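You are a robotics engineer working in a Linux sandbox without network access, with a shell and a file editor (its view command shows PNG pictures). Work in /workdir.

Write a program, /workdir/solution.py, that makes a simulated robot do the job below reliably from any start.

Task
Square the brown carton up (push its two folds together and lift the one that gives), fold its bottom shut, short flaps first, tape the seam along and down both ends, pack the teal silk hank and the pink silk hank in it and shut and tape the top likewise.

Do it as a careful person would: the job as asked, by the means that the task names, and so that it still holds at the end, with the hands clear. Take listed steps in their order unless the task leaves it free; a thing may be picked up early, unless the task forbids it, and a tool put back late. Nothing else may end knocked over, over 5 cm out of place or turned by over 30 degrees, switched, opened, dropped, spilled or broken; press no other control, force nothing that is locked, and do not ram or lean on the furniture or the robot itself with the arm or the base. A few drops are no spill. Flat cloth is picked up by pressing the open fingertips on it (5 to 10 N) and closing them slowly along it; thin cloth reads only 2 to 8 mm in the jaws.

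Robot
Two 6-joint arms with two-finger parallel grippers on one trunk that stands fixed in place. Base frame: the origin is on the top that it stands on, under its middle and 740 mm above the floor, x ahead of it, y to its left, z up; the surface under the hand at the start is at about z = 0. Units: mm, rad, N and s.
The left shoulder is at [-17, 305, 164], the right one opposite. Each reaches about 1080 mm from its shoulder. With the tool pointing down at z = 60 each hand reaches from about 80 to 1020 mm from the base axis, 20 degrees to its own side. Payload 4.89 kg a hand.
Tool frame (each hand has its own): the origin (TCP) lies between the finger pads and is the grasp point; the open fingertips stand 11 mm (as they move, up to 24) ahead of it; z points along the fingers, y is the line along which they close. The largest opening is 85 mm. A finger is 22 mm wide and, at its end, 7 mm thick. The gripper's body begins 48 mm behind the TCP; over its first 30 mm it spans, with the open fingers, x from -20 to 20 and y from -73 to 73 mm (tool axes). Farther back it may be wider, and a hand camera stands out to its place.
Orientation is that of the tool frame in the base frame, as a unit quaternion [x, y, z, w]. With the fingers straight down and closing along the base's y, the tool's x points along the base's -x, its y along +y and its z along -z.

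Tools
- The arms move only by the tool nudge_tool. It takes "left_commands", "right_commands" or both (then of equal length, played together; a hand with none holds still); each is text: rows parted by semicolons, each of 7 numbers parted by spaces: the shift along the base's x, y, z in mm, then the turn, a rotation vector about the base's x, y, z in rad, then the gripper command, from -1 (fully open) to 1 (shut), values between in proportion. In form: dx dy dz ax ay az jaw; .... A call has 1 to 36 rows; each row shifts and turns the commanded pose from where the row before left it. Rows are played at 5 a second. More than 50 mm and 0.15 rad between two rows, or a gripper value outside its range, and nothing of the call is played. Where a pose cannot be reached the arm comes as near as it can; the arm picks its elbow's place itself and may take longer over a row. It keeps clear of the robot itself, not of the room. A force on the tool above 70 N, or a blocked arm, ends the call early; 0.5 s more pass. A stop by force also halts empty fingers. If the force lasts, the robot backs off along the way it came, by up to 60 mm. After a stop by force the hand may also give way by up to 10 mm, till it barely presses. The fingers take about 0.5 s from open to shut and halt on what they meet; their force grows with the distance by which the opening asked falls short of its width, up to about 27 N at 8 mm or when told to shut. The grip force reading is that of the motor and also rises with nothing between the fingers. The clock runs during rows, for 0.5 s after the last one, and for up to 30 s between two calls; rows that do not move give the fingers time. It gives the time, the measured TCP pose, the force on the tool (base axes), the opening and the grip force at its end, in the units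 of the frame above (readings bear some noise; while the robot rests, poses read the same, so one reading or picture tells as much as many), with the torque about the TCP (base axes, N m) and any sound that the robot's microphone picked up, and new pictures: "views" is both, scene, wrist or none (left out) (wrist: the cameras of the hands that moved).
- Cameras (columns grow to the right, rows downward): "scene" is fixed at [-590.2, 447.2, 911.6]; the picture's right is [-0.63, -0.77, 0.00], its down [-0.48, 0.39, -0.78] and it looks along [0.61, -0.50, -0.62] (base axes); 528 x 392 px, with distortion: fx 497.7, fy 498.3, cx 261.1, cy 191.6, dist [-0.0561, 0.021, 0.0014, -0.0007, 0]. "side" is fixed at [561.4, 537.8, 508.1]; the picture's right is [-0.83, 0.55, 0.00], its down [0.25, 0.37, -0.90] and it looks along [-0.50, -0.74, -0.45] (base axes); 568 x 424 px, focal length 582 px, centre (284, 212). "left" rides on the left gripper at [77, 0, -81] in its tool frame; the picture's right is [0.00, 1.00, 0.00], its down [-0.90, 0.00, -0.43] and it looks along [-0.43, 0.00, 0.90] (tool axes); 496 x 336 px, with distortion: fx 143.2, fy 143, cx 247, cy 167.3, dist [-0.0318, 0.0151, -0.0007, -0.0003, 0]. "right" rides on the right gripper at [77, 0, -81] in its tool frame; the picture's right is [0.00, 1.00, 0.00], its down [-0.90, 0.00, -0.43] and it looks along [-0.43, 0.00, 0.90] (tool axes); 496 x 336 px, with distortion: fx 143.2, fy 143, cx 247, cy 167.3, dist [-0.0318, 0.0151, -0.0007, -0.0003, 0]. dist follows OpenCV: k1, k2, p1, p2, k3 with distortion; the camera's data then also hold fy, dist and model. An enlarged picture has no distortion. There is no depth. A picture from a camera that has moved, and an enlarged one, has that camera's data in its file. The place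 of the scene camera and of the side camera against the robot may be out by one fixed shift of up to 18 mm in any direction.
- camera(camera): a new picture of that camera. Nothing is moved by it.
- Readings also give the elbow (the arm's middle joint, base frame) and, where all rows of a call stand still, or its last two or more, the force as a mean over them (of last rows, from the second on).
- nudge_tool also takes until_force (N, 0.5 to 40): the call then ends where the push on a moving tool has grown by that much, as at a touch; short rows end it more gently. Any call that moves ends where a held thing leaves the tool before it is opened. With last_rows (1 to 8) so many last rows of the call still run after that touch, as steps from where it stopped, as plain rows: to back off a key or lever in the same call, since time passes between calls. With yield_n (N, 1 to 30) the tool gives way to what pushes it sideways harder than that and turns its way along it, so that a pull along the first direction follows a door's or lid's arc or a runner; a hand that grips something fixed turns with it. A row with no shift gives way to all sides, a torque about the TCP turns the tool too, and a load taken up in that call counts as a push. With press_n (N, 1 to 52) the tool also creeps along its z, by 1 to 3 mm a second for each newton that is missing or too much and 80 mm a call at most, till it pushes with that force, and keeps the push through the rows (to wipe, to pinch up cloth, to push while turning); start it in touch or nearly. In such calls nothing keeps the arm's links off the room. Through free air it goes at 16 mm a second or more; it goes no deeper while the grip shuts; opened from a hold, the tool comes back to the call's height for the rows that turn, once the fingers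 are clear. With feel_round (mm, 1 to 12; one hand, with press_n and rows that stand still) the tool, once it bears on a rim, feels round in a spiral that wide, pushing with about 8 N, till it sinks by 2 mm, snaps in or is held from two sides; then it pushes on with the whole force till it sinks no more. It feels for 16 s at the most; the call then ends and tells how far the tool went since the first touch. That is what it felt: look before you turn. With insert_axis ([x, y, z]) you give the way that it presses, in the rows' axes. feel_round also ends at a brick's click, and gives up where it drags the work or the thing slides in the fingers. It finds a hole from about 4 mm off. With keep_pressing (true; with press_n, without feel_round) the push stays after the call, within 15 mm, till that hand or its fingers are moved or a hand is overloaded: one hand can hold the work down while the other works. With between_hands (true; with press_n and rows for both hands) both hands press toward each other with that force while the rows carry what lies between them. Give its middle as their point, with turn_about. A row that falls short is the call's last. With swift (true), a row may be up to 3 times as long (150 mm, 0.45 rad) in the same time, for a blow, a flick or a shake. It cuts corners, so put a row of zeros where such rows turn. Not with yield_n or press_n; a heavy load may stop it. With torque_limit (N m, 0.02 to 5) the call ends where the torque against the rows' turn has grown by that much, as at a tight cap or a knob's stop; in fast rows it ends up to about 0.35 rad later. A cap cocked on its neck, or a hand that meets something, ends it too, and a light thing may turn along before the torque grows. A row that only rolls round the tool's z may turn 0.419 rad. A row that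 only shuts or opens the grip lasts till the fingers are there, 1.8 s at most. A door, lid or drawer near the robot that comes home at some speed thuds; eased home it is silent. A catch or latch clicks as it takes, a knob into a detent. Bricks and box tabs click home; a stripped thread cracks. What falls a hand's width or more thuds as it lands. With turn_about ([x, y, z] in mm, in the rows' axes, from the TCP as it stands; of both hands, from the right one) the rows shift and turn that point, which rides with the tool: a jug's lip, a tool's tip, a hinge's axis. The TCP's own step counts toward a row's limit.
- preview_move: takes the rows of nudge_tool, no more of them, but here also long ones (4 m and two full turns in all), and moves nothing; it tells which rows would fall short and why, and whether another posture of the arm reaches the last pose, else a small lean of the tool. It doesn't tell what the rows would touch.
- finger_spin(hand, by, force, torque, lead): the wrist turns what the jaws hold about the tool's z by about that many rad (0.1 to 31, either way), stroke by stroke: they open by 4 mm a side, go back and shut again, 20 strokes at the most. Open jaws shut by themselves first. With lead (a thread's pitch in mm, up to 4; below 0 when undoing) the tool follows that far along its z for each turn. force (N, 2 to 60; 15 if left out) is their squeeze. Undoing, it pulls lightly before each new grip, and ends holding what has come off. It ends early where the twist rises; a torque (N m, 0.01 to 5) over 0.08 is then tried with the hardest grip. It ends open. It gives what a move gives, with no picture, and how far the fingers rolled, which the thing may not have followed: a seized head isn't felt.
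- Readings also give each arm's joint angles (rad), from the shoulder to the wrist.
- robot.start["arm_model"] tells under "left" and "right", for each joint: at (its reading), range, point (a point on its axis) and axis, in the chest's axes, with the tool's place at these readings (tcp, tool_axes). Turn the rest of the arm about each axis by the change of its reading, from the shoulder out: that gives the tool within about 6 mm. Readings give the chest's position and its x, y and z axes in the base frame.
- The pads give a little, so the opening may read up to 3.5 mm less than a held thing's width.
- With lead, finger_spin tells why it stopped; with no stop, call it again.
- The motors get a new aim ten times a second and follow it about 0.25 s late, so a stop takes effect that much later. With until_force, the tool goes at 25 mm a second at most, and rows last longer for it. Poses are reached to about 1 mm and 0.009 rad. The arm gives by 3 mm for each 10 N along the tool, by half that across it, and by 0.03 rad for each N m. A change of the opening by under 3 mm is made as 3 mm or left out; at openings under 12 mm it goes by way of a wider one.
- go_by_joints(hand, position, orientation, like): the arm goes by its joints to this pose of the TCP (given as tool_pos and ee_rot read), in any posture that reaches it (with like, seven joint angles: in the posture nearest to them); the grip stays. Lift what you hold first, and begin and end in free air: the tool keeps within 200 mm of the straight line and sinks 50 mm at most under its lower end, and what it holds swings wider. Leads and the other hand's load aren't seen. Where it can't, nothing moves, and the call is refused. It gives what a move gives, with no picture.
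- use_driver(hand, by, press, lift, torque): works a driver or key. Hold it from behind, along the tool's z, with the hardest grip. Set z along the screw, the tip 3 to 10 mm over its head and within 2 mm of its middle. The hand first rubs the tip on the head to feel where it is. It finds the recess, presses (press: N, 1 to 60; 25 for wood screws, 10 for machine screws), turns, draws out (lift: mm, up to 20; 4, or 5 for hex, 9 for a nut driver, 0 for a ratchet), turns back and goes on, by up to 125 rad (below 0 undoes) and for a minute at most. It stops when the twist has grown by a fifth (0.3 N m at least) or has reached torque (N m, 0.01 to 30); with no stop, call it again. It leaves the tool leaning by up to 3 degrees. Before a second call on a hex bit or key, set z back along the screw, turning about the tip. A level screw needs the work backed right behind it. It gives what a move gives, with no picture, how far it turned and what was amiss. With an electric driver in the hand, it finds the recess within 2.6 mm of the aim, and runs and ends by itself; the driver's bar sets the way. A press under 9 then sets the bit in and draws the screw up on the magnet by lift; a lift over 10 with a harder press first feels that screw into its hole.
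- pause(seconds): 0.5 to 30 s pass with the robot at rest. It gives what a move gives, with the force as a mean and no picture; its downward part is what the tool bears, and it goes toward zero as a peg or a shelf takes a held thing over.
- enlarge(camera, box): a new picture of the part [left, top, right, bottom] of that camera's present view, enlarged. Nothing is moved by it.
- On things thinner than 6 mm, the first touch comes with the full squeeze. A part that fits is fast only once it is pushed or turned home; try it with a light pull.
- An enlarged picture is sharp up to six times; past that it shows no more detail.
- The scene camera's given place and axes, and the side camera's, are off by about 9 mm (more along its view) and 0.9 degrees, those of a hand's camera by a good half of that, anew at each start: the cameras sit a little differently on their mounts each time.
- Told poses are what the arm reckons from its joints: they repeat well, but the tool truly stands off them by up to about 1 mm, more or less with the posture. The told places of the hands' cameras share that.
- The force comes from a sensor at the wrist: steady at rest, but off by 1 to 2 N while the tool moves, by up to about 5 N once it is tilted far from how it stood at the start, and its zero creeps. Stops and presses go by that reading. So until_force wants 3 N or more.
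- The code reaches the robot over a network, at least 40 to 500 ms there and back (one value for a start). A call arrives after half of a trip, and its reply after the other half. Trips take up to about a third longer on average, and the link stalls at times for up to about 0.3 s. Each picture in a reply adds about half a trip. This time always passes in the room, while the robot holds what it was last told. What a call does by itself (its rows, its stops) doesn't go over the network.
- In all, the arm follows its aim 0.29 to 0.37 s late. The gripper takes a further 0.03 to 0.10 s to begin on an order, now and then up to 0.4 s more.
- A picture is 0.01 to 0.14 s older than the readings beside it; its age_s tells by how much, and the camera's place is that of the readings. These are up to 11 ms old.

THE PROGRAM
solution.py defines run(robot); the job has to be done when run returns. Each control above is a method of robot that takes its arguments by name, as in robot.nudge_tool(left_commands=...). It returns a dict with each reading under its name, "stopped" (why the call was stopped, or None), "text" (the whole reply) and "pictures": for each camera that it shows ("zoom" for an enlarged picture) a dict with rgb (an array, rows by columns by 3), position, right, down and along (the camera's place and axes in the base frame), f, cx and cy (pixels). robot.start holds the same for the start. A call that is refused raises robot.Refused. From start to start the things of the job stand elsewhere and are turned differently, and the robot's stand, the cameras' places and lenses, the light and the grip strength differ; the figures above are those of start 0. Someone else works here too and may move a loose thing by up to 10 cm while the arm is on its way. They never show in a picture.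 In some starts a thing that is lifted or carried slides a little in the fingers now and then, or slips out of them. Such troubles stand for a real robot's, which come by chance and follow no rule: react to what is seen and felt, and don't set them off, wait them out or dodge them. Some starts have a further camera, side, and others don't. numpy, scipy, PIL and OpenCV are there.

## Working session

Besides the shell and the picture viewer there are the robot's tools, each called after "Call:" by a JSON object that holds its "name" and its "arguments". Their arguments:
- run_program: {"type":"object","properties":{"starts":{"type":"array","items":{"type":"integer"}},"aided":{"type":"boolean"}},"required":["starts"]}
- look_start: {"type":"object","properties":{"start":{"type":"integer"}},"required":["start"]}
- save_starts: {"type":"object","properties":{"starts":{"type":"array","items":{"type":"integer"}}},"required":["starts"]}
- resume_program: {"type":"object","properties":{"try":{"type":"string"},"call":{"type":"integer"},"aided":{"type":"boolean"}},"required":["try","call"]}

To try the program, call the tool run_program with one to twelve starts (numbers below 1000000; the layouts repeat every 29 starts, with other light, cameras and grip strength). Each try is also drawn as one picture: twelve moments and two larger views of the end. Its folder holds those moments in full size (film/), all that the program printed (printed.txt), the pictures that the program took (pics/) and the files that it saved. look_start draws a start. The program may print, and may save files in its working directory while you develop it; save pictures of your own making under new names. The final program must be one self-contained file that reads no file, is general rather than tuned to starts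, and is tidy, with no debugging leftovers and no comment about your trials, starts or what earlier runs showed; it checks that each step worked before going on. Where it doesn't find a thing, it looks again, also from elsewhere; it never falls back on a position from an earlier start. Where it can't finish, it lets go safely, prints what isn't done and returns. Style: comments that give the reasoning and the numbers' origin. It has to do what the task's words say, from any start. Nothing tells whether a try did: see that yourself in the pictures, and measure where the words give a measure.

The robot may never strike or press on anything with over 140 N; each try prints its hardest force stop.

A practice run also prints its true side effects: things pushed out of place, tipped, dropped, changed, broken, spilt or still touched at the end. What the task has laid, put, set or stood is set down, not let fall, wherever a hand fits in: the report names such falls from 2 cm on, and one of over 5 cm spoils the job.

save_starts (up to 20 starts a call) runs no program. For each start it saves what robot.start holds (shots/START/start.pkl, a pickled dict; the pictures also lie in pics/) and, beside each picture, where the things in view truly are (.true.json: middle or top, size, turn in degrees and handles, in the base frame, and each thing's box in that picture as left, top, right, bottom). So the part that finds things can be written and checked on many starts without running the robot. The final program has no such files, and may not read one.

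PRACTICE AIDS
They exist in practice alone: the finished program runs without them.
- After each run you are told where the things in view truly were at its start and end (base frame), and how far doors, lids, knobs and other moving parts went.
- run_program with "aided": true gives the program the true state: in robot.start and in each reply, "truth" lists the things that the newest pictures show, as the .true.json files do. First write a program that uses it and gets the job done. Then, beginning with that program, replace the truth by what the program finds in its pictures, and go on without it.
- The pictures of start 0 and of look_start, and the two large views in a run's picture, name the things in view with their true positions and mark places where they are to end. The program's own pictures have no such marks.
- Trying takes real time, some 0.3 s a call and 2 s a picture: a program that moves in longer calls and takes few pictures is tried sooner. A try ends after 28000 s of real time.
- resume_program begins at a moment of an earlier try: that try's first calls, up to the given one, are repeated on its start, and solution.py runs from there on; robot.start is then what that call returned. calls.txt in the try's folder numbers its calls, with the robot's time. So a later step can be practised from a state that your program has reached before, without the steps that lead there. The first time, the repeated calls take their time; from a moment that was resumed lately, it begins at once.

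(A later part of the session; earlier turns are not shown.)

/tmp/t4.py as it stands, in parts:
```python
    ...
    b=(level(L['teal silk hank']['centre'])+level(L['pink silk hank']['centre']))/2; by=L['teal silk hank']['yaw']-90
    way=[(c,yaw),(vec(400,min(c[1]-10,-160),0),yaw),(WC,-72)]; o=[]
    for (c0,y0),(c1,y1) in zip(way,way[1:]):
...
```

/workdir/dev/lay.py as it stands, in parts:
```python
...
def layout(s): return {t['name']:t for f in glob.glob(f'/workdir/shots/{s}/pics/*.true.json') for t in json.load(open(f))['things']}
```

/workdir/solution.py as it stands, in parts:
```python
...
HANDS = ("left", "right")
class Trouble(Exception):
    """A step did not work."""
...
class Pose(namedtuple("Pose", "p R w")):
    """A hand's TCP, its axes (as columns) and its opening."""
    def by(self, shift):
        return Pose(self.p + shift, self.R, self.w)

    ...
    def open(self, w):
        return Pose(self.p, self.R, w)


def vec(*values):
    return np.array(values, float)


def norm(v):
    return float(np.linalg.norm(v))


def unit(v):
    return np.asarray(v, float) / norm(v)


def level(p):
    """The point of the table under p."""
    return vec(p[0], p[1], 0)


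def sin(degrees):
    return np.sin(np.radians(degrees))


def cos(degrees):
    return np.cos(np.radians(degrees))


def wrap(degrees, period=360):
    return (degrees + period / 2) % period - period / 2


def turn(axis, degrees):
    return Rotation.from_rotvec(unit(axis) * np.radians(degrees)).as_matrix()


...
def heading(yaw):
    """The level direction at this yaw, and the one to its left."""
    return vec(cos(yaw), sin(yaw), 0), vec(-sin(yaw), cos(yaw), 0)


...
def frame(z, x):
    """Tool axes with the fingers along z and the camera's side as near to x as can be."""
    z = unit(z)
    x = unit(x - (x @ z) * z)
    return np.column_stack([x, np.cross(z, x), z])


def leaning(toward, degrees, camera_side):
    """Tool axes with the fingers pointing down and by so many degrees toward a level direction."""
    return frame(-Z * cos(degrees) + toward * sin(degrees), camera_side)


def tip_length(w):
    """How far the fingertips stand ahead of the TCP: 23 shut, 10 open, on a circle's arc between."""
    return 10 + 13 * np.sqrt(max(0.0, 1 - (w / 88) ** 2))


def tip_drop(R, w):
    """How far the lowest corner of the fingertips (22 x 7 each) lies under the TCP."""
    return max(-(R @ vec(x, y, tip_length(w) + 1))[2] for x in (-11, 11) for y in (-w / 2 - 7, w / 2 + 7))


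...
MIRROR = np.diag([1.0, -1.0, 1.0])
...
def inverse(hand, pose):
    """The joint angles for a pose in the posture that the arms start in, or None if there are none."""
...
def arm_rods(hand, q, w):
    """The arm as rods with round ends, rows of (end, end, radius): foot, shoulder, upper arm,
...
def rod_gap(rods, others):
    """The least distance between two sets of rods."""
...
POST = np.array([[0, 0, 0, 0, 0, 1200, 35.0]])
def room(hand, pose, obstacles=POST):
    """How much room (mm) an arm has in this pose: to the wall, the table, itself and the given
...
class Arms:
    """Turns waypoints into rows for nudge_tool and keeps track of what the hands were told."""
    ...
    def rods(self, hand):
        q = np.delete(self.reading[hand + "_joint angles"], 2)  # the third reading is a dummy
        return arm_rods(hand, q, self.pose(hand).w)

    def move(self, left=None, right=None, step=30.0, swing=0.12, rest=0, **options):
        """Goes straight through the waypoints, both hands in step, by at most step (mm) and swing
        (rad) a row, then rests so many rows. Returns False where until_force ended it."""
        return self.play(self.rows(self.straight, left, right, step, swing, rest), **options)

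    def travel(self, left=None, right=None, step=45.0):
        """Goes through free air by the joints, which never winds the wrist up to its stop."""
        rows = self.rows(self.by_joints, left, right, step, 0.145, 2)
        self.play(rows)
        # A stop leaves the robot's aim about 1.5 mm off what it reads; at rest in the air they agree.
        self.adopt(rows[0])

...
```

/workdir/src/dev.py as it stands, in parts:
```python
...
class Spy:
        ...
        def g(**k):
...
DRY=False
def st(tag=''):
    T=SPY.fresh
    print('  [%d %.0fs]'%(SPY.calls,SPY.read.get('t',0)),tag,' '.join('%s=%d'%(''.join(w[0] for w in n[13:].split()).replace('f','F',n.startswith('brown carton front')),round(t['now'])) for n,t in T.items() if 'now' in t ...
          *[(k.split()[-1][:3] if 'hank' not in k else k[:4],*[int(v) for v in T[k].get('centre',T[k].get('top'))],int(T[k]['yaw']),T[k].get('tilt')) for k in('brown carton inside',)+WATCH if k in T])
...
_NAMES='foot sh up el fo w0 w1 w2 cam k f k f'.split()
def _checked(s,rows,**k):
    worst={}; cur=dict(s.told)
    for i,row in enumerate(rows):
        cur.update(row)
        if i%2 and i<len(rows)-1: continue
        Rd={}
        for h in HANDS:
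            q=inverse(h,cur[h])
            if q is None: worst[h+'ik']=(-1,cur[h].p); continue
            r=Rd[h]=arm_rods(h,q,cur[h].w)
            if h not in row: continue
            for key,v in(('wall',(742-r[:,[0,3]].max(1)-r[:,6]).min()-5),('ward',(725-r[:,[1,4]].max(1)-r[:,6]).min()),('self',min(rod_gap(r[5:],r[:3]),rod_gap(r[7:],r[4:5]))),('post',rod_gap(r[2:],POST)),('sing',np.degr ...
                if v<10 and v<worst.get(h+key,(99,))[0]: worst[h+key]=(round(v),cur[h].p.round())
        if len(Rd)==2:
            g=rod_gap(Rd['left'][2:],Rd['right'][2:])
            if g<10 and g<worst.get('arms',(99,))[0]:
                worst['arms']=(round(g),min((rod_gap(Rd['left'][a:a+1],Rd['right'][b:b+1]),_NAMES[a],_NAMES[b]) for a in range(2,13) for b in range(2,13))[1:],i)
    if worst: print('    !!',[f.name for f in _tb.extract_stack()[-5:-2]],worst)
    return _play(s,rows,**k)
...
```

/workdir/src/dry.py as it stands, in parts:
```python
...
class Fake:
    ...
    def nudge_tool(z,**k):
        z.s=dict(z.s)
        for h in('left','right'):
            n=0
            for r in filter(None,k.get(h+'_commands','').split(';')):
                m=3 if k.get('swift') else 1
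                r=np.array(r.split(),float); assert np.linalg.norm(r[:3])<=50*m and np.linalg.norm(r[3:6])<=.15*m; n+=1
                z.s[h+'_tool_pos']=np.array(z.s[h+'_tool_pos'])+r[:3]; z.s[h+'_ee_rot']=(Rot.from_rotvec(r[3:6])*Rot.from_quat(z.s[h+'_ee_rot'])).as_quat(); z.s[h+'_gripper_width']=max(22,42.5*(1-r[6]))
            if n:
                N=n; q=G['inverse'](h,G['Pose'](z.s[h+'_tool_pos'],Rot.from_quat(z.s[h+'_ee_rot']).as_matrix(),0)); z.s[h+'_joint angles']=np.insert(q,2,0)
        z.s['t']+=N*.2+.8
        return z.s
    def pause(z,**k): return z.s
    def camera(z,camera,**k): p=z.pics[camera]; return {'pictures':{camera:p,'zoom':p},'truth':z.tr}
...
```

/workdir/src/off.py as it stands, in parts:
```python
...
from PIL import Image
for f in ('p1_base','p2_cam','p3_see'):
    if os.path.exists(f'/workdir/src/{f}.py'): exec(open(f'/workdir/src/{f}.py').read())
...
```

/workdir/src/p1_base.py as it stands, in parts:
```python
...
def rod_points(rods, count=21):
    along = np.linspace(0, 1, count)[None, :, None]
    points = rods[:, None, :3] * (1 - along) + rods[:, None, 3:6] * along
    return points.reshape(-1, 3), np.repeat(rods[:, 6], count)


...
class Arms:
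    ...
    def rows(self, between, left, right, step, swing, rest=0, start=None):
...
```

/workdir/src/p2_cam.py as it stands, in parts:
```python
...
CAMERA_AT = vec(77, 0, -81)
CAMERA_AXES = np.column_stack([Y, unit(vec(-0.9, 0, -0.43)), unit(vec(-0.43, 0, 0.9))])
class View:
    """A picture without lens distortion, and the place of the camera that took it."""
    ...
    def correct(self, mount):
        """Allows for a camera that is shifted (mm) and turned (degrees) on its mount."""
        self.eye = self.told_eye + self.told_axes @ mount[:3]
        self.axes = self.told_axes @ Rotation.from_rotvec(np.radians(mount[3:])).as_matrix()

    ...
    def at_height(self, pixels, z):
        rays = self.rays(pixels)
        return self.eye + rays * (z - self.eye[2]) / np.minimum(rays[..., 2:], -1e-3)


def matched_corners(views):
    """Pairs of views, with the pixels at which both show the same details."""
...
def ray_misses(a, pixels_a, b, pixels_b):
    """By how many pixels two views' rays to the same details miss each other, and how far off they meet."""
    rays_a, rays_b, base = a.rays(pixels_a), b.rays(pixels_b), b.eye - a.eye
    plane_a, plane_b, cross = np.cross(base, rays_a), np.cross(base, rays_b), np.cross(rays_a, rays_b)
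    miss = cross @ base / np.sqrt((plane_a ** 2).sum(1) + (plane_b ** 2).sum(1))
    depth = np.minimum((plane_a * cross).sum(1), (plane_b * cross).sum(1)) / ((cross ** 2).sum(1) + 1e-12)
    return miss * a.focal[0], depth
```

```bash
cd /workdir/src; sed -i 's/(vec(400,min(c\[1\]-10,-160),0),yaw)/(vec(400,(c[1]-175)\/2,0),yaw)/; s/print(s,o\[0\].round(),o.min(0).round(),end=. ; .)/print(s,o.min(0)[::2].round(),end=";")/; /^# gun staging/,$d' /tmp/t4.py; python3 /tmp/t4.py
cat >> p2_cam.py <<'EOF'


def camera_mounts(views):
    """How each hand camera really sits on its mount (stated: about 5 mm and 0.5 degrees off, more
    along its view). Only with the right mounts do all views' rays to one detail meet."""
    pairs = matched_corners(views)
    spread, mounts = np.tile([4, 4, 8, 0.5, 0.5, 0.5], 2), np.zeros(12)

    def misses(mounts, pairs):
        for view in views:
            view.correct(mounts.reshape(2, 6)[HANDS.index(view.hand)])
        return [ray_misses(*pair) for pair in pairs]

    for gate, noise in ((8, 1.0), (2, 0.4), (1, 0.2)):  # pixels; wrong matches are weeded out by stages
        kept = []
        for (a, in_a, b, in_b), (miss, depth) in zip(pairs, misses(mounts, pairs)):
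            good = (abs(miss) < gate) & (depth > 170)  # anything nearer is the hand itself
            if good.sum() >= 4:
                kept.append((a, in_a[good], b, in_b[good]))
        if len(kept) < len(views):
            raise Trouble("the hand cameras show too little to be measured in")
        mounts = least_squares(lambda m: np.concatenate([miss for miss, _ in misses(m, kept)] + [0.1 * m / spread]),
                               mounts, loss="cauchy", f_scale=noise, x_scale=spread).x
    misses(mounts, [])
    return dict(zip(HANDS, mounts.reshape(2, 6)))
EOF
cat > p4_job.py <<'EOF'


# ----------------------------------------------------------------------------------------------
# The job
# ----------------------------------------------------------------------------------------------

HIGH = 330  # the TCP crosses the table at this height, 40 over the tallest thing (the leaflet)
REST = {"left": Pose(vec(370, 290, 380), frame(-Z, -X), 85), "right": Pose(vec(400, -420, 380), frame(-Z, -X), 85)}


class Place(namedtuple("Place", "c yaw")):
    """A spot on the table and a heading."""

    @property
    def axes(self):
        return heading(self.yaw)

    def near(self, other, distance, degrees):
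        return norm(self.c - other.c) < distance and abs(wrap(self.yaw - other.yaw)) < degrees


LEAFLET_PARK = Place(vec(620, 325, 0), -90)
SQUARING = Place(vec(440, -135, 0), -72)
BENCH = Place(vec(460, 5, 0), 0)
GUN_READY = Place(vec(520, -450, 0), -70)
SHELF = vec(215, -170, 0)

HALF_LENGTH, HALF_WIDTH, BOARD, FLAP = 114, 79, 4, 76


def pairs(poses):
    """A list of (left, right) as the two hands' waypoints."""
    return [list(way) for way in zip(*poses)]


def leaflet_grip(place):
    e, t = place.axes
    up = sin(31.5) * t + cos(31.5) * Z
    return Pose(place.c - 94 * t + 3 * Z + 170 * up + 200 * e, frame(-e * sin(60) - up * cos(60), up), 60)


def clamp(middle, across, half, roll=0, lean=30):
    """Both hands' fingertips on opposite walls; across points from the left hand to the right."""
    poses = []
    for inward in (across, -across):
        R = turn(-across, roll) @ leaning(inward, lean, -inward)
        poses.append(Pose(middle - half * inward - R @ vec(-11, 0, 16), R, 70))
    return poses


def on_flap(hinge, inward, angle, lean, face=1, radius=55, w=30):
    """Fingertips on the outer (face 1) or inner (-1) side of a flap that is folded in by angle."""
    along = sin(angle) * inward + cos(angle) * Z
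    normal = face * (sin(angle) * Z - cos(angle) * inward)
    R = leaning(inward, lean, -inward)
    tip = R[:, 2] * tip_length(w)
    depth = tip @ normal - 11 * abs(R[:, 0] @ normal)
    return Pose(hinge + along * (radius - tip @ along) + normal * (BOARD / 2 - depth), R, w)


ROLL = vec(-110, 62, 0)
HANDLE = vec(-200, 33.3, 2)
GUN_HELD = (vec(-202.2, 33.2, 0.6), leaning(X, 43.5, X))


def gun_grip(place):
    axes = turn(Z, place.yaw)
    return Pose(place.c + 29 * Z + axes @ (HANDLE - ROLL), axes @ leaning(X, 38, X), 50)


class Job:
    def __init__(self, robot):
        self.robot = robot
        self.arms = Arms(robot)
        self.mounts = {hand: np.zeros(6) for hand in HANDS}
        self.at = {}

    # ---- looking and getting about

    def view(self, hand, target=None, radius=0):
        pose = self.arms.pose(hand)
        if target is None:
            picture = self.robot.camera(camera=hand)["pictures"][hand]
        else:
            x, y, z = (target - pose.p - pose.R @ CAMERA_AT) @ pose.R @ CAMERA_AXES
            half = np.minimum(143 * radius / z * vec(1.48, 1), (248, 168))
            middle = np.clip(vec(248, 168) + 143 * vec(x, y) / z, half, (496, 336) - half)
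            box = [int(v) for v in (*(middle - half), *(middle + half))]
            picture = self.robot.enlarge(camera=hand, box=box)["pictures"]["zoom"]
        view = View(picture, hand, pose)
        view.correct(self.mounts[hand])
        return view

    def over(self, left=None, right=None, height=HIGH):
        """Brings hands to poses by way of the given height."""
        arms = self.arms
        goals = {hand: pose for hand, pose in zip(HANDS, (left, right)) if pose}
        rising = {hand: arms.told[hand].at_height(height) for hand in goals if arms.told[hand].p[2] < height - 5}
        if rising:
            arms.move(**rising, step=40)
        arms.travel(**{hand: pose.at_height(max(height, pose.p[2])) for hand, pose in goals.items()})
        if any(pose.p[2] < height for pose in goals.values()):
            arms.move(**goals)

    def vantage(self, hand, target, eye):
        """A roomy pose from which the camera sees target, as near to eye as may be."""
        other = np.vstack([POST, self.arms.rods(HANDS[hand == "left"])])
        now, distance, best = inverse(hand, self.arms.told[hand]), norm(eye - target), (-np.inf, None)
        for shift in [0 * X] + [size * heading(yaw)[0] for size in (70, 140, 220) for yaw in range(0, 360, 45)]:
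            sight = unit(target - eye - shift)
            for side in range(0, 360, 30):
                R = frame(sight, heading(side)[0])
                pose = Pose(target - distance * sight - R @ CAMERA_AT, R, 85)
                q = inverse(hand, pose)
                if q is None:
                    continue
                score = -norm(shift) / 4 - 4 * abs(q - now).max()
                if score > best[0]:
                    line = np.r_[target, target - (distance - 150) * sight, 0][None]
                    hidden = rod_gap(line, np.vstack([other, arm_rods(hand, q, 85)[:5]]))
                    score += 3 * min(0, room(hand, pose, other) - 45) + min(0, hidden - 60)
                    best = max(best, (score, pose), key=lambda entry: entry[0])
        return best[1]

    def find(self, name, shape, views):
        raise NotImplementedError

    def look(self, name, shape, hands, height=0, radius=250):
        target = self.at[name].c + height * Z
        return self.find(name, shape, [self.view(hand, target, radius) for hand in hands])

    def look_down(self, name, shape, eyes, height=0, radius=250):
        target = self.at[name].c + height * Z
        self.over(**{hand: self.vantage(hand, target, self.at[name].c + eye) for hand, eye in eyes.items()})
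        return self.look(name, shape, eyes, height, radius)

    # ---- steps

    def survey(self):
        views = []
        for spot, side, lean in (((420, -380, 380), 180, 20), ((380, -330, 450), 150, -30), ((350, -420, 370), 90, 0),
                                 ((330, -350, 420), 40, -10), ((330, -330, 400), -105, -10), ((380, -400, 360), 180, -10)):
            side = heading(side)[0]
            right = Pose(vec(*spot), leaning(-side, lean, side), 85)
            self.over(Pose(MIRROR @ right.p - 170 * Y, MIRROR @ right.R @ MIRROR, 85), right, 360)
            views += [self.view(hand) for hand in HANDS]
        self.mounts = camera_mounts(views)
        for name in ("leaflet", "carton", "gun", "teal", "pink"):
            self.find(name, "flat", views)
        self.home = dict(self.at)

    def slide_leaflet(self, goal):
        arms = self.arms
        place = self.at["leaflet"]
        grip = leaflet_grip(place)
        self.over(REST["left"], grip.by(-60 * grip.R[:, 2]))
        self.look("leaflet", "", HANDS, 130, 400)
        arms.move(right=grip, step=20)
        arms.move(right=grip.open(0), rest=3)
        lane = Place(vec(570, min(place.c[1], goal.c[1]) + 60, 0), -90)
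        arms.move(right=[leaflet_grip(spot).open(0) for spot in (lane, goal)], step=25)
        end = leaflet_grip(goal)
        arms.move(right=end, rest=2)
        arms.move(right=end.by(-70 * end.R[:, 2]))
        self.at["leaflet"] = goal
        self.look("leaflet", "", HANDS, 130, 400)
        self.over(right=REST["right"])

    def press_down(self, hand, pose, more):
        """Lowers the fingertips until they touch, about at pose, and then by more."""
        arms = self.arms
        arms.move(**{hand: pose.by(9 * Z)}, step=20)
        if arms.move(**{hand: pose.by(-9 * Z)}, step=2, until_force=5):
            raise Trouble("the fingers met nothing")
        arms.move(**{hand: pose.at_height(arms.told[hand].p[2] - more)}, rest=1)
        return arms.told[hand].p[2]

    def drag_carton(self):
        arms = self.arms

        def fingers(place, z):
            e, t = place.axes
            return Pose(place.c + 70 * e + z * Z, frame(-Z, -t), 85)

        place = self.at["carton"]
        self.over(fingers(place, 90))
        place = self.look("carton", "flat", ["left"], 0, 400)
        for _ in range(3):
            self.over(fingers(place, 60), height=90)
            z = self.press_down("left", fingers(place, 23), 5)
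            way = [Place(vec(400, (place.c[1] - 175) / 2, 0), place.yaw)] if place.c[0] < 380 else []
            arms.move([fingers(spot, z) for spot in way + [SQUARING]], step=15)
            arms.move(fingers(SQUARING, 260))
            self.at["carton"] = SQUARING
            place = self.look("carton", "flat", ["left"], 0, 300)
            if place.near(SQUARING, 10, 3):
                return

    def square(self):
        arms = self.arms
        place = self.at["carton"]
        e = place.axes[0]
        fold, hinge = place.c - 106 * e + BOARD * Z, place.c + 106 * e + BOARD * Z

        def backstop(angle, squeeze):
            R = leaning(e, np.clip(angle - 50, 0, 44), -e)
            tip, z = R @ vec(-11, 0, 21), tip_drop(R, 40) + 0.5
            inset = ((z + tip[2] - BOARD) * cos(angle) - BOARD) / sin(angle) if angle > 60 else -BOARD
            return Pose(fold + e * (inset + squeeze) - tip, R, 40).at_height(z)

        def lifter(angle, squeeze, rise=0):
            R = leaning(e, np.interp(angle, [2, 90, 120], [0, 25, 55]), e)
            edge = hinge + 142 * (cos(angle) * e + sin(angle) * Z) + BOARD * (e + Z)
            return Pose(edge - squeeze * unit(edge - fold) - R @ vec(-11, 0, 10) + rise * Z, R, 40)

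        ready = [backstop(2, -11), lifter(2, -19).at_height(23.1)]
        self.over(*[pose.by(40 * Z) for pose in ready], height=150)
        self.look("carton", "flat", HANDS, 0, 400)
        arms.move(*[[pose.by(10 * Z), pose] for pose in ready], step=10)
        arms.move(backstop(2, 8), lifter(2, 8), step=3); fr(arms, 'squeeze')
        arms.move(right=[lifter(angle, 8) for angle in (3, 4, 5, 6, 8, 10)], step=3)
        squeezes = [(angle, np.interp(angle, [10, 20, 30], [8, 0, -1])) for angle in range(15, 106, 5)]
        arms.move(*pairs((backstop(*s), lifter(*s)) for s in squeezes), step=14); fr(arms, '105')
        arms.move(right=lifter(110, 0, -1))
        arms.move([arms.told["left"].by(-30 * e), arms.told["left"].by(-110 * e + 40 * Z)])
        arms.move(right=[lifter(angle, 0, -1) for angle in range(115, 131, 5)], step=14); fr(arms, '130')
        arms.move(right=[lifter(angle, 0, -1) for angle in range(131, 145)], until_force=5)
        arms.move(right=[lifter(angle, -2, 2) for angle in range(130, 65, -5)], step=14)
        arms.move(right=arms.told["right"].by(20 * (e + Z)))
        self.at["carton"] = Place(place.c + 12 * e, place.yaw)

    def stand_up(self):
        arms = self.arms
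        place = self.at["carton"]
        arms.travel(*clamp(place.c + 135 * Z, place.axes[0], HALF_LENGTH + 45))
        place = self.look("carton", "tube", HANDS, 75, 400)
        e = place.axes[0]
        arms.move(*clamp(place.c + 75 * Z, e, HALF_LENGTH + 25, -45))
        arms.move(*clamp(place.c + 75 * Z, e, HALF_LENGTH - 4, -45), step=5, rest=2); fr(arms, 'clamp')
        way = [clamp(place.c + 130 * Z, e, HALF_LENGTH - 4, -45)]
        c, e = SQUARING.c, SQUARING.axes[0]
        way += [clamp(c + 165 * Z, e, HALF_LENGTH - 4, roll) for roll in range(-45, 46, 5)]
        arms.move(*pairs(way + [clamp(c + 130 * Z, e, HALF_LENGTH - 4, 45)]), step=20)
        arms.move(*clamp(c + 120.5 * Z, e, HALF_LENGTH - 4, 45), step=3, rest=1)
        arms.move(*clamp(c + 120.5 * Z, e, HALF_LENGTH + 6, 45), step=3)
        arms.move(*clamp(c + 120.5 * Z, e, HALF_LENGTH + 40, 45))
        self.at["carton"] = SQUARING

    def shift_carton(self, shape, goal, z):
        arms = self.arms
        place = self.at["carton"]
        arms.travel(*clamp(place.c + (z + 130) * Z, place.axes[0], HALF_LENGTH + 50, lean=12))
        place = self.look("carton", shape, HANDS, z, 400)

        def held(k, rise, gap):
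            return clamp(place.c + k * (goal.c - place.c) + (z + rise) * Z,
                         heading(place.yaw + k * (goal.yaw - place.yaw))[0], HALF_LENGTH + gap, lean=12)

        arms.move(*held(0, 0, 25))
        arms.move(*held(0, 0, -4), step=5, rest=2); fr(arms, 'clamp')
        arms.move(*pairs([held(k, 8, -4) for k in np.linspace(0, 1, 13)] + [held(1, 0, -4)]), step=20, rest=2)
        arms.move(*held(1, 0, 8), step=3)
        arms.move(*pairs([held(1, 0, 25), held(1, 150, 25)]))
        self.at["carton"] = goal

    def fold_short_flaps(self, shape, top):
        arms = self.arms
        place = self.at["carton"]
        e = place.axes[0]

        def on(angle):
            lean = np.interp(angle, [-15, 30], [8, 20])
            return [on_flap(place.c - 112 * inward + (top - 6) * Z, inward, angle, lean) for inward in (e, -e)]

        self.over(*on(-15), height=top + 110)
        arms.move(*pairs(on(angle) for angle in range(-10, 151, 5)), rest=2); fr(arms, 'short')
        arms.move(*pairs(on(angle) for angle in range(140, 59, -10)))

    def fold_long_flaps(self, shape, top, start):
        arms = self.arms
        place = self.at["carton"]
        t = place.axes[1]

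        def on(angle):
            return [on_flap(place.c - 77 * inward + (top - 2) * Z, inward, angle, 28) for inward in (-t, t)]

        self.over(*on(start), height=top + 110)
        arms.move(*pairs(on(angle) for angle in range(start + 5, 31, 5))); fr(arms, 'long30')
        arms.move(*pairs(on(angle) for angle in range(35, 96, 5)), rest=1); fr(arms, 'long')
        arms.move(*pairs(on(angle) for angle in range(85, 24, -10)))

    def look_at_box(self, shape, top):
        return self.look_down("carton", shape, {"left": vec(-130, 260, top + 270), "right": vec(-130, -260, top + 270)}, top - 40, 220)
EOF
cat > dev2.py <<'EOF'
NAMES={'leaflet':'carton leaflet','gun':'red tape gun','teal':'teal silk hank','pink':'pink silk hank','carton':'brown carton inside'}
def true_place(T,name,shape,old=None):
    t=T.get(NAMES[name])
    if t is None: return None
    c=level(t.get('centre',t.get('top'))); yaw=t['yaw']; e,n=heading(yaw)
    if name=='gun': c=c+31*e+12*n
    if name=='carton':
        a=[T[k]['now'] if 'back' not in k else 180-T[k]['now'] for k in('brown carton left wall','brown carton right wall','brown carton back wall') if k in T]
        a=a[0] if a else 90
        if shape in('flat','tube'): c=c+39.5*n
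        if shape!='flat': c=c+75*cos(a)*e
        if old is not None: yaw=old.yaw+wrap(yaw-old.yaw,180)
    return Place(c,yaw)
def _find(s,name,shape,views):
    if DRY and name in s.at: return s.at[name]
    p=true_place(SPY.T,name,shape,s.at.get(name))
    if p is None: p=Place(vec(200,-570,0),0); print('no truth',name)
    s.at[name]=p
    if not DRY and len(views)<9: st('%s %s %s %.0f'%(name,shape,p.c[:2],p.yaw))
    return p
Job.find=_find
_view=Job.view
def _v(s,*a):
    f=_sys._getframe(1)
    while 'name' not in f.f_locals and f.f_code.co_name not in('survey','main'): f=f.f_back
    SPY.tag=f.f_locals.get('name','cal')+'-'+str(f.f_locals.get('shape',''))[:8]; return _view(s,*a)
Job.view=_v
_cm=camera_mounts
camera_mounts=lambda v:_cm(v) if not DRY else {h:np.zeros(6) for h in HANDS}
_fr=fr
fr=lambda *a:None if DRY else _fr(*a)
def state(j,tag):
    if not DRY: print('#',tag,SPY.calls,end=' '); open('state_%s.txt'%tag,'w').write(repr(_pickle.dumps({k:({n:tuple(p) if isinstance(p,tuple) else p for n,p in v.items()}) for k,v in vars(j).items() if isinstance(v,dict)})))
def restore(j,b):
    for k,v in _pickle.loads(b).items(): setattr(j,k,{n:Place(*p) if isinstance(p,tuple) else p for n,p in v.items()})
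EOF
cat > e.py <<'EOF'
def main(robot):
    j=Job(robot); j.survey(); j.slide_leaflet(LEAFLET_PARK); j.drag_carton(); state(j,'dragged'); j.square(); j.stand_up(); j.shift_carton('open',BENCH,122)
    j.look_at_box('open',169); state(j,'bench'); j.fold_short_flaps('open',169); j.look_at_box('short',169); j.fold_long_flaps('',169,-20); j.look_at_box('long',169); state(j,'folded')
EOF
cat > mk <<'EOF'
#!/bin/bash
cd /workdir/src; cat p?_*.py dev.py dev2.py ${1:-e.py} > ../solution.py; python3 -m py_compile ../solution.py
EOF
./mk; for s in 4 3 19 6; do ./dr $s; done
```

```text
0 [53. 76.];1 [61. 99.];2 [50. 33.];3 [135.  38.];4 [ 8. 99.];5 [94. 73.];6 [61. 37.];7 [96. 99.];8 [26. 99.];9 [3. 1.];10 [70. 41.];11 [14. 99.];12 [78. 15.];13 [46. -4.];14 [32. 73.];15 [61. 99.];16 [58. 61.];17 [43. 78.];18 [-5. 11.];19 [19. 99.];20 [49. 70.];21 [25. 99.];22 [30. 99.];23 [80. 51.];24 [38. 80.];25 [35. 45.];26 [10. 99.];27 [17. 67.];28 [135.  43.];
no truth gun
    !! ['run', 'main', 'slide_leaflet'] {'rightwall': (-5, array([633.,  64., 178.]))}
    !! ['main', 'slide_leaflet', 'over'] {'rightwall': (-5, array([633.,  64., 216.]))}
    !! ['main', 'slide_leaflet', 'over'] {'rightwall': (4, array([633.,  34., 336.]))}
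    !! ['main', 'drag_carton', 'over'] {'arms': (-22, ('k', 'up'), 4)}
    !! ['main', 'drag_carton', 'over'] {'arms': (-14, ('k', 'up'), 0)}
    !! ['main', 'drag_carton', 'over'] {'arms': (-3, ('k', 'up'), 0)}
    !! ['main', 'drag_carton', 'press_down'] {'arms': (5, ('k', 'up'), 0)}
Traceback (most recent call last):
  File "/workdir/solution.py", line 796, in run
    try: main(SPY)
         ~~~~^^^^^
  File "/workdir/solution.py", line 837, in main
    j=Job(robot); j.survey(); j.slide_leaflet(LEAFLET_PARK); j.drag_carton(); state(j,'dragged'); j.square(); j.stand_up(); j.shift_carton('open',BENCH,122)
                                                             ~~~~~~~~~~~~~^^
  File "/workdir/solution.py", line 618, in drag_carton
    z = self.press_down("left", fingers(place, 23), 5)
  File "/workdir/solution.py", line 602, in press_down
    raise Trouble("the fingers met nothing")
<run_path>.Trouble: the fingers met nothing
dry done
    !! ['run', 'main', 'slide_leaflet'] {'rightwall': (-5, array([633.,  64., 178.]))}
    !! ['main', 'slide_leaflet', 'over'] {'rightwall': (-5, array([633.,  64., 216.]))}
    !! ['main', 'slide_leaflet', 'over'] {'rightwall': (4, array([633.,  34., 336.]))}
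    !! ['main', 'drag_carton', 'over'] {'arms': (-15, ('cam', 'up'), 20)}
    !! ['main', 'drag_carton', 'over'] {'arms': (-66, ('cam', 'up'), 6)}
    !! ['main', 'drag_carton', 'over'] {'arms': (-57, ('w2', 'up'), 0)}
    !! ['main', 'drag_carton', 'over'] {'arms': (-58, ('w2', 'up'), 0)}
    !! ['main', 'drag_carton', 'press_down'] {'arms': (-58, ('w2', 'up'), 1)}
    !! ['main', 'drag_carton', 'press_down'] {'arms': (-58, ('w2', 'up'), 8)}
Traceback (most recent call last):
  File "/workdir/solution.py", line 796, in run
    try: main(SPY)
         ~~~~^^^^^
  File "/workdir/solution.py", line 837, in main
    j=Job(robot); j.survey(); j.slide_leaflet(LEAFLET_PARK); j.drag_carton(); state(j,'dragged'); j.square(); j.stand_up(); j.shift_carton('open',BENCH,122)
                                                             ~~~~~~~~~~~~~^^
  File "/workdir/solution.py", line 618, in drag_carton
    z = self.press_down("left", fingers(place, 23), 5)
  File "/workdir/solution.py", line 602, in press_down
    raise Trouble("the fingers met nothing")
<run_path>.Trouble: the fingers met nothing
dry done
no truth gun
    !! ['run', 'main', 'slide_leaflet'] {'rightwall': (-5, array([633.,  64., 178.]))}
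    !! ['main', 'slide_leaflet', 'over'] {'rightwall': (-5, array([633.,  64., 216.]))}
    !! ['main', 'slide_leaflet', 'over'] {'rightwall': (4, array([633.,  34., 336.]))}
    !! ['main', 'drag_carton', 'over'] {'arms': (-18, ('cam', 'up'), 20)}
    !! ['main', 'drag_carton', 'over'] {'arms': (-58, ('w2', 'up'), 7)}
    !! ['main', 'drag_carton', 'over'] {'arms': (-58, ('w2', 'up'), 0)}
    !! ['main', 'drag_carton', 'over'] {'arms': (-62, ('w2', 'up'), 0)}
    !! ['main', 'drag_carton', 'press_down'] {'arms': (-62, ('w2', 'up'), 0)}
    !! ['main', 'drag_carton', 'press_down'] {'arms': (-62, ('w2', 'up'), 0)}
Traceback (most recent call last):
  File "/workdir/solution.py", line 796, in run
    try: main(SPY)
         ~~~~^^^^^
  File "/workdir/solution.py", line 837, in main
    j=Job(robot); j.survey(); j.slide_leaflet(LEAFLET_PARK); j.drag_carton(); state(j,'dragged'); j.square(); j.stand_up(); j.shift_carton('open',BENCH,122)
                                                             ~~~~~~~~~~~~~^^
  File "/workdir/solution.py", line 618, in drag_carton
    z = self.press_down("left", fingers(place, 23), 5)
  File "/workdir/solution.py", line 602, in press_down
    raise Trouble("the fingers met nothing")
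<run_path>.Trouble: the fingers met nothing
dry done
    !! ['main', 'slide_leaflet', 'over'] {'rightwall': (8, array([ 568., -468.,  330.]))}
    !! ['main', 'slide_leaflet', 'over'] {'rightwall': (8, array([ 568., -468.,  174.]))}
    !! ['run', 'main', 'slide_leaflet'] {'rightwall': (-5, array([633.,  64., 178.]))}
    !! ['main', 'slide_leaflet', 'over'] {'rightwall': (-5, array([633.,  64., 216.]))}
    !! ['main', 'slide_leaflet', 'over'] {'rightwall': (4, array([633.,  34., 336.]))}
    !! ['main', 'drag_carton', 'over'] {'arms': (-24, ('cam', 'up'), 7)}
    !! ['main', 'drag_carton', 'over'] {'arms': (-24, ('cam', 'up'), 0)}
    !! ['main', 'drag_carton', 'over'] {'arms': (-29, ('cam', 'up'), 0)}
    !! ['main', 'drag_carton', 'press_down'] {'arms': (-25, ('cam', 'up'), 0)}
    !! ['main', 'drag_carton', 'press_down'] {'arms': (-16, ('cam', 'up'), 0)}
Traceback (most recent call last):
  File "/workdir/solution.py", line 796, in run
    try: main(SPY)
         ~~~~^^^^^
  File "/workdir/solution.py", line 837, in main
    j=Job(robot); j.survey(); j.slide_leaflet(LEAFLET_PARK); j.drag_carton(); state(j,'dragged'); j.square(); j.stand_up(); j.shift_carton('open',BENCH,122)
                                                             ~~~~~~~~~~~~~^^
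  File "/workdir/solution.py", line 618, in drag_carton
    z = self.press_down("left", fingers(place, 23), 5)
  File "/workdir/solution.py", line 602, in press_down
    raise Trouble("the fingers met nothing")
<run_path>.Trouble: the fingers met nothing
dry done
```

```bash
cd /workdir/src; sed -i "s/for f in ('p1_base','p2_cam','p3_see')/for f in ('p1_base','p2_cam','p3_see','p4_job')/" off.py; echo "sys.path.insert(0,'/workdir/dev'); from lay import layout" >> off.py; cat > /tmp/t5.py <<'EOF'
exec(open('/workdir/src/off.py').read())
Ls=[layout(s) for s in range(29)]
LP=[Place(level(L['carton leaflet']['centre']),L['carton leaflet']['yaw']) for L in Ls]
def lg(place,h,a,sg):
    e,t=place.axes; up=sin(31.5)*t+cos(31.5)*Z
    return Pose(place.c-94*t+3*Z+h*up+200*e,frame(-e*sin(a)-up*cos(a),sg*up),60)
for sg in(1,-1):
  for h in(110,140,170):
    print(sg,h,[(a,round(min(room('right',p) for pl in LP for g in[lg(pl,h,a,sg)] for p in(g,g.by(-60*g.R[:,2])))),round(min(room('right',lg(Place(vec(570,y,0),-90),h,a,sg)) for y in range(-250,200,30))),round(min(room('right',p) for g in[lg(LEAFLET_PARK,h,a,sg)] for p in(g,g.by(-50*Y))))) for a in(45,60,70)])
CP=[Place(level(L['brown carton inside']['top'])+39.5*heading(L['brown carton inside']['yaw'])[1],L['brown carton inside']['yaw']) for L in Ls]
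for rp in((400,-420),(560,-420),(560,-300),(400,-700),(250,-800)):
    r=Pose(vec(*rp,380),frame(-Z,-X),85); ob=np.vstack([POST,arm_rods('right',inverse('right',r),85)])
    print(rp,[(a,b,round(min(room('left',Pose(p.c+a*p.axes[0]+b*p.axes[1]+z*Z,frame(-Z,-p.axes[1]),85),ob) for p in CP+[SQUARING] for z in(20,180,330)))) for a in(70,20,-30) for b in(0,30)])
EOF
python3 /tmp/t5.py
```

```text
1 110 [(45, 22, 69, 22), (60, 43, 38, 31), (70, 63, 11, 7)]
1 140 [(45, 6, 56, 6), (60, 28, 38, 31), (70, 48, 11, 6)]
1 170 [(45, -9, 40, -10), (60, 13, 38, 19), (70, 33, 11, 6)]
-1 110 [(45, 22, 69, 22), (60, 43, 38, 31), (70, 35, 11, 7)]
-1 140 [(45, 6, 56, 6), (60, 28, 38, 31), (70, 48, 11, 6)]
-1 170 [(45, -9, 40, -10), (60, 13, 38, 19), (70, 33, 11, 6)]
(400, -420) [(70, 0, -93), (70, 30, -93), (20, 0, -65), (20, 30, -61), (-30, 0, -29), (-30, 30, -26)]
(560, -420) [(70, 0, -102), (70, 30, -75), (20, 0, -65), (20, 30, -53), (-30, 0, -27), (-30, 30, -18)]
(560, -300) [(70, 0, -72), (70, 30, -68), (20, 0, -52), (20, 30, -30), (-30, 0, -15), (-30, 30, 5)]
(400, -700) [(70, 0, -81), (70, 30, -96), (20, 0, -53), (20, 30, -63), (-30, 0, -7), (-30, 30, -18)]
(250, -800) [(70, 0, -60), (70, 30, -68), (20, 0, -12), (20, 30, -31), (-30, 0, -2), (-30, 30, 9)]
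```

```bash
cd /workdir/src; cat > /tmp/t5.py <<'EOF'
exec(open('/workdir/src/off.py').read())
Ls=[layout(s) for s in range(29)]
CP=[Place(level(L['brown carton inside']['top'])+39.5*heading(L['brown carton inside']['yaw'])[1],L['brown carton inside']['yaw']) for L in Ls]
for rp in((560,-300),(450,-650),(250,-800),(300,-900)):
    r=Pose(vec(*rp,380),frame(-Z,-X),85); ob=np.vstack([POST,arm_rods('right',inverse('right',r),85)]); o=[]
    for a in(20,-30,-70):
      for b in(0,30,60):
        for nm,Rf in(('t0',lambda e,t:frame(-Z,-t)),('T0',lambda e,t:frame(-Z,t)),('t20',lambda e,t:leaning(-t,20,-t)),('T20',lambda e,t:leaning(-t,20,t)),('e0',lambda e,t:frame(-Z,-e)),('e20',lambda e,t:leaning(e,20,-e))):
            o.append((round(min(room('left',Pose(p.c+a*p.axes[0]+b*p.axes[1]+z*Z,Rf(*p.axes),85),ob) for p in CP+[SQUARING] for z in(20,330))),a,b,nm))
    print(rp,sorted(o)[::-1][:7])
EOF
python3 /tmp/t5.py
```

```text
(560, -300) [(41, -70, 30, 't20'), (41, -70, 30, 'T20'), (38, -70, 60, 't20'), (38, -70, 60, 'T20'), (24, -30, 60, 'e0'), (24, -30, 60, 'T0'), (23, -30, 30, 'T20')]
(450, -650) [(33, -70, 60, 't20'), (33, -70, 60, 'T20'), (31, -70, 30, 't20'), (31, -70, 30, 'T20'), (19, -70, 0, 't20'), (19, -70, 0, 'T20'), (5, 20, 60, 'e20')]
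(250, -800) [(38, -70, 60, 't20'), (38, -70, 60, 'T20'), (37, -70, 30, 't20'), (37, -70, 30, 'T20'), (19, -70, 0, 't20'), (19, -70, 0, 'T20'), (9, 20, 60, 'e20')]
(300, -900) [(41, -70, 30, 't20'), (41, -70, 30, 'T20'), (38, -70, 60, 't20'), (38, -70, 60, 'T20'), (35, -30, 0, 't20'), (35, -30, 0, 'T20'), (31, 20, 30, 't0')]
```

```bash
cd /workdir/src; cat > ed.py <<'EOF'
def ed(f,*prs):
    s=open('/workdir/src/'+f).read()
    for a,b in zip(prs[::2],prs[1::2]):
        assert s.count(a)==1,(s.count(a),a); s=s.replace(a,b)
    open('/workdir/src/'+f,'w').write(s)
def between(f,a,b,new):
    s=open('/workdir/src/'+f).read(); i=s.index(a); j=s.index(b,i+1) if b else len(s)
    open('/workdir/src/'+f,'w').write(s[:i]+new+s[j:])
EOF
python3 - <<'EOF'
from ed import *
ed('p4_job.py',"170 * up + 200 * e, frame(-e * sin(60) - up * cos(60), up)","130 * up + 200 * e, frame(-e * sin(58) - up * cos(58), up)",
"Pose(place.c + 70 * e + z * Z, frame(-Z, -t), 85)","Pose(place.c - 60 * e + 45 * t + z * Z, leaning(-t, 20, -t), 70)",
"fingers(place, 23), 5","fingers(place, 31), 5","vec(400, -420, 380)","vec(500, -380, 380)")
ed('dry.py',"        z.s['t']+=N*.2+.8\n","        z.s['t']+=N*.2+.8; z.s['stopped']='as was asked' if 'until_force' in k else None\n",
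"            for r in filter(None,k.get(h+'_commands','').split(';')):","            rows=list(filter(None,k.get(h+'_commands','').split(';')))\n            for r in rows[:(len(rows)+1)//2] if 'until_force' in k else rows:")
ed('dev.py',"('post',rod_gap(r[2:],POST)),","('post',rod_gap(r[2:],POST)),('leaf',leafgap(r[:9] if 'slide_leaflet' in str(_tb.extract_stack()) else r)),",
"def _checked(","""def leafgap(r):
    p=getattr(JOB[0],'at',{}).get('leaflet')
    if p is None: return 99
    e,t=p.axes; up=sin(31.5)*t+cos(31.5)*Z; P,rad=rod_points(r); q=abs((P-(p.c-94*t+155*up))@np.column_stack([up,e,np.cross(up,e)]))-vec(155,210,4)
    return (np.linalg.norm(np.maximum(q,0),axis=1)-rad).min()
JOB=[None]
def _checked(""")
ed('dev2.py',"    if DRY and name in s.at","    JOB[0]=s\n    if DRY and name in s.at")
EOF
./mk; for s in 4 3 19 6; do ./dr $s; done
```

```text
no truth gun
    !! ['run', 'main', 'slide_leaflet'] {'rightleaf': (5, array([ 423., -375.,  114.]))}
    !! ['run', 'main', 'slide_leaflet'] {'rightleaf': (5, array([ 423., -375.,  114.]))}
    !! ['run', 'main', 'slide_leaflet'] {'rightleaf': (-42, array([578., -19., 114.]))}
    !! ['run', 'main', 'slide_leaflet'] {'rightleaf': (-42, array([594., 125., 114.]))}
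    !! ['run', 'main', 'slide_leaflet'] {'rightleaf': (-42, array([600., 105., 124.]))}
    !! ['run', 'main', 'square'] {'rightself': (7, array([ 445., -151.,  131.]))}
    !! ['run', 'main', 'square'] {'rightself': (7, array([ 445., -149.,  129.]))}
    !! ['run', 'main', 'square'] {'rightself': (7, array([ 443., -146.,  127.]))}
    !! ['run', 'main', 'stand_up'] {'rightwall': (5, array([ 499., -296.,  126.]))}
    !! ['run', 'main', 'shift_carton'] {'rightwall': (-1, array([613.,   5., 285.]))}
    !! ['look_at_box', 'look_down', 'over'] {'rightwall': (-1, array([613.,   5., 330.]))}
dry done
    !! ['run', 'main', 'slide_leaflet'] {'rightleaf': (5, array([ 444., -465.,  114.]))}
    !! ['run', 'main', 'slide_leaflet'] {'rightleaf': (5, array([ 444., -465.,  114.]))}
    !! ['run', 'main', 'slide_leaflet'] {'rightleaf': (-42, array([585.,  29., 114.]))}
    !! ['run', 'main', 'slide_leaflet'] {'rightleaf': (-30, array([594., 125., 114.]))}
    !! ['run', 'main', 'slide_leaflet'] {'rightleaf': (-26, array([600., 105., 124.]))}
    !! ['run', 'main', 'square'] {'rightself': (7, array([ 445., -151.,  131.]))}
    !! ['run', 'main', 'square'] {'rightself': (7, array([ 445., -149.,  129.]))}
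    !! ['run', 'main', 'square'] {'rightself': (7, array([ 443., -146.,  127.]))}
    !! ['run', 'main', 'stand_up'] {'rightwall': (5, array([ 499., -296.,  126.]))}
    !! ['run', 'main', 'shift_carton'] {'rightwall': (-1, array([613.,   5., 285.]))}
    !! ['look_at_box', 'look_down', 'over'] {'rightwall': (-1, array([613.,   5., 330.]))}
dry done
no truth gun
    !! ['run', 'main', 'slide_leaflet'] {'rightleaf': (5, array([ 469., -395.,  114.]))}
    !! ['run', 'main', 'slide_leaflet'] {'rightleaf': (5, array([ 469., -395.,  114.]))}
    !! ['run', 'main', 'slide_leaflet'] {'rightleaf': (-42, array([578., -20., 114.]))}
    !! ['run', 'main', 'slide_leaflet'] {'rightleaf': (-39, array([594., 125., 114.]))}
    !! ['run', 'main', 'slide_leaflet'] {'rightleaf': (-35, array([600., 105., 124.]))}
    !! ['run', 'main', 'square'] {'rightself': (7, array([ 445., -151.,  131.]))}
    !! ['run', 'main', 'square'] {'rightself': (7, array([ 445., -149.,  129.]))}
    !! ['run', 'main', 'square'] {'rightself': (7, array([ 443., -146.,  127.]))}
    !! ['run', 'main', 'stand_up'] {'rightwall': (5, array([ 499., -296.,  126.]))}
    !! ['run', 'main', 'shift_carton'] {'rightwall': (-1, array([613.,   5., 285.]))}
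    !! ['look_at_box', 'look_down', 'over'] {'rightwall': (-1, array([613.,   5., 330.]))}
dry done
    !! ['run', 'main', 'slide_leaflet'] {'rightleaf': (5, array([ 520., -426.,  114.]))}
    !! ['run', 'main', 'slide_leaflet'] {'rightleaf': (5, array([ 520., -426.,  114.]))}
    !! ['run', 'main', 'slide_leaflet'] {'rightleaf': (-42, array([ 564., -170.,  114.]))}
    !! ['run', 'main', 'slide_leaflet'] {'rightleaf': (-41, array([594., 125., 114.]))}
    !! ['run', 'main', 'slide_leaflet'] {'rightleaf': (-40, array([600., 105., 124.]))}
    !! ['run', 'main', 'square'] {'rightself': (7, array([ 445., -151.,  131.]))}
    !! ['run', 'main', 'square'] {'rightself': (7, array([ 445., -149.,  129.]))}
    !! ['run', 'main', 'square'] {'rightself': (7, array([ 443., -146.,  127.]))}
    !! ['run', 'main', 'stand_up'] {'rightwall': (5, array([ 499., -296.,  126.]))}
    !! ['run', 'main', 'shift_carton'] {'rightwall': (-1, array([613.,   5., 285.]))}
    !! ['look_at_box', 'look_down', 'over'] {'rightwall': (-1, array([613.,   5., 330.]))}
dry done
```

```bash
cd /workdir/src; python3 - <<'EOF'
from ed import *
ed('p4_job.py',"vec(440, -135, 0)","vec(430, -122, 0)",
"""        def held(k, rise, gap):""","""        def held(k, rise, gap, lean=12):""","HALF_LENGTH + gap, lean=12)","HALF_LENGTH + gap, lean=lean)",
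"arms.move(*pairs([held(1, 0, 25), held(1, 150, 25)]))","arms.move(*pairs([held(1, 60, 10), held(1, 160, 20, 4)]))")
ed('dev.py',"leafgap(r[:9] if 'slide_leaflet' in str(_tb.extract_stack()) else r)","99 if 'slide_leaflet' in str(_tb.extract_stack()) else leafgap(r)")
EOF
./mk; ./dr 3
```

```text
    !! ['run', 'main', 'square'] {'rightself': (7, array([ 438., -147.,  138.]))}
    !! ['run', 'main', 'square'] {'rightself': (7, array([ 435., -136.,  129.]))}
    !! ['run', 'main', 'square'] {'rightself': (7, array([ 433., -133.,  127.]))}
dry done
```

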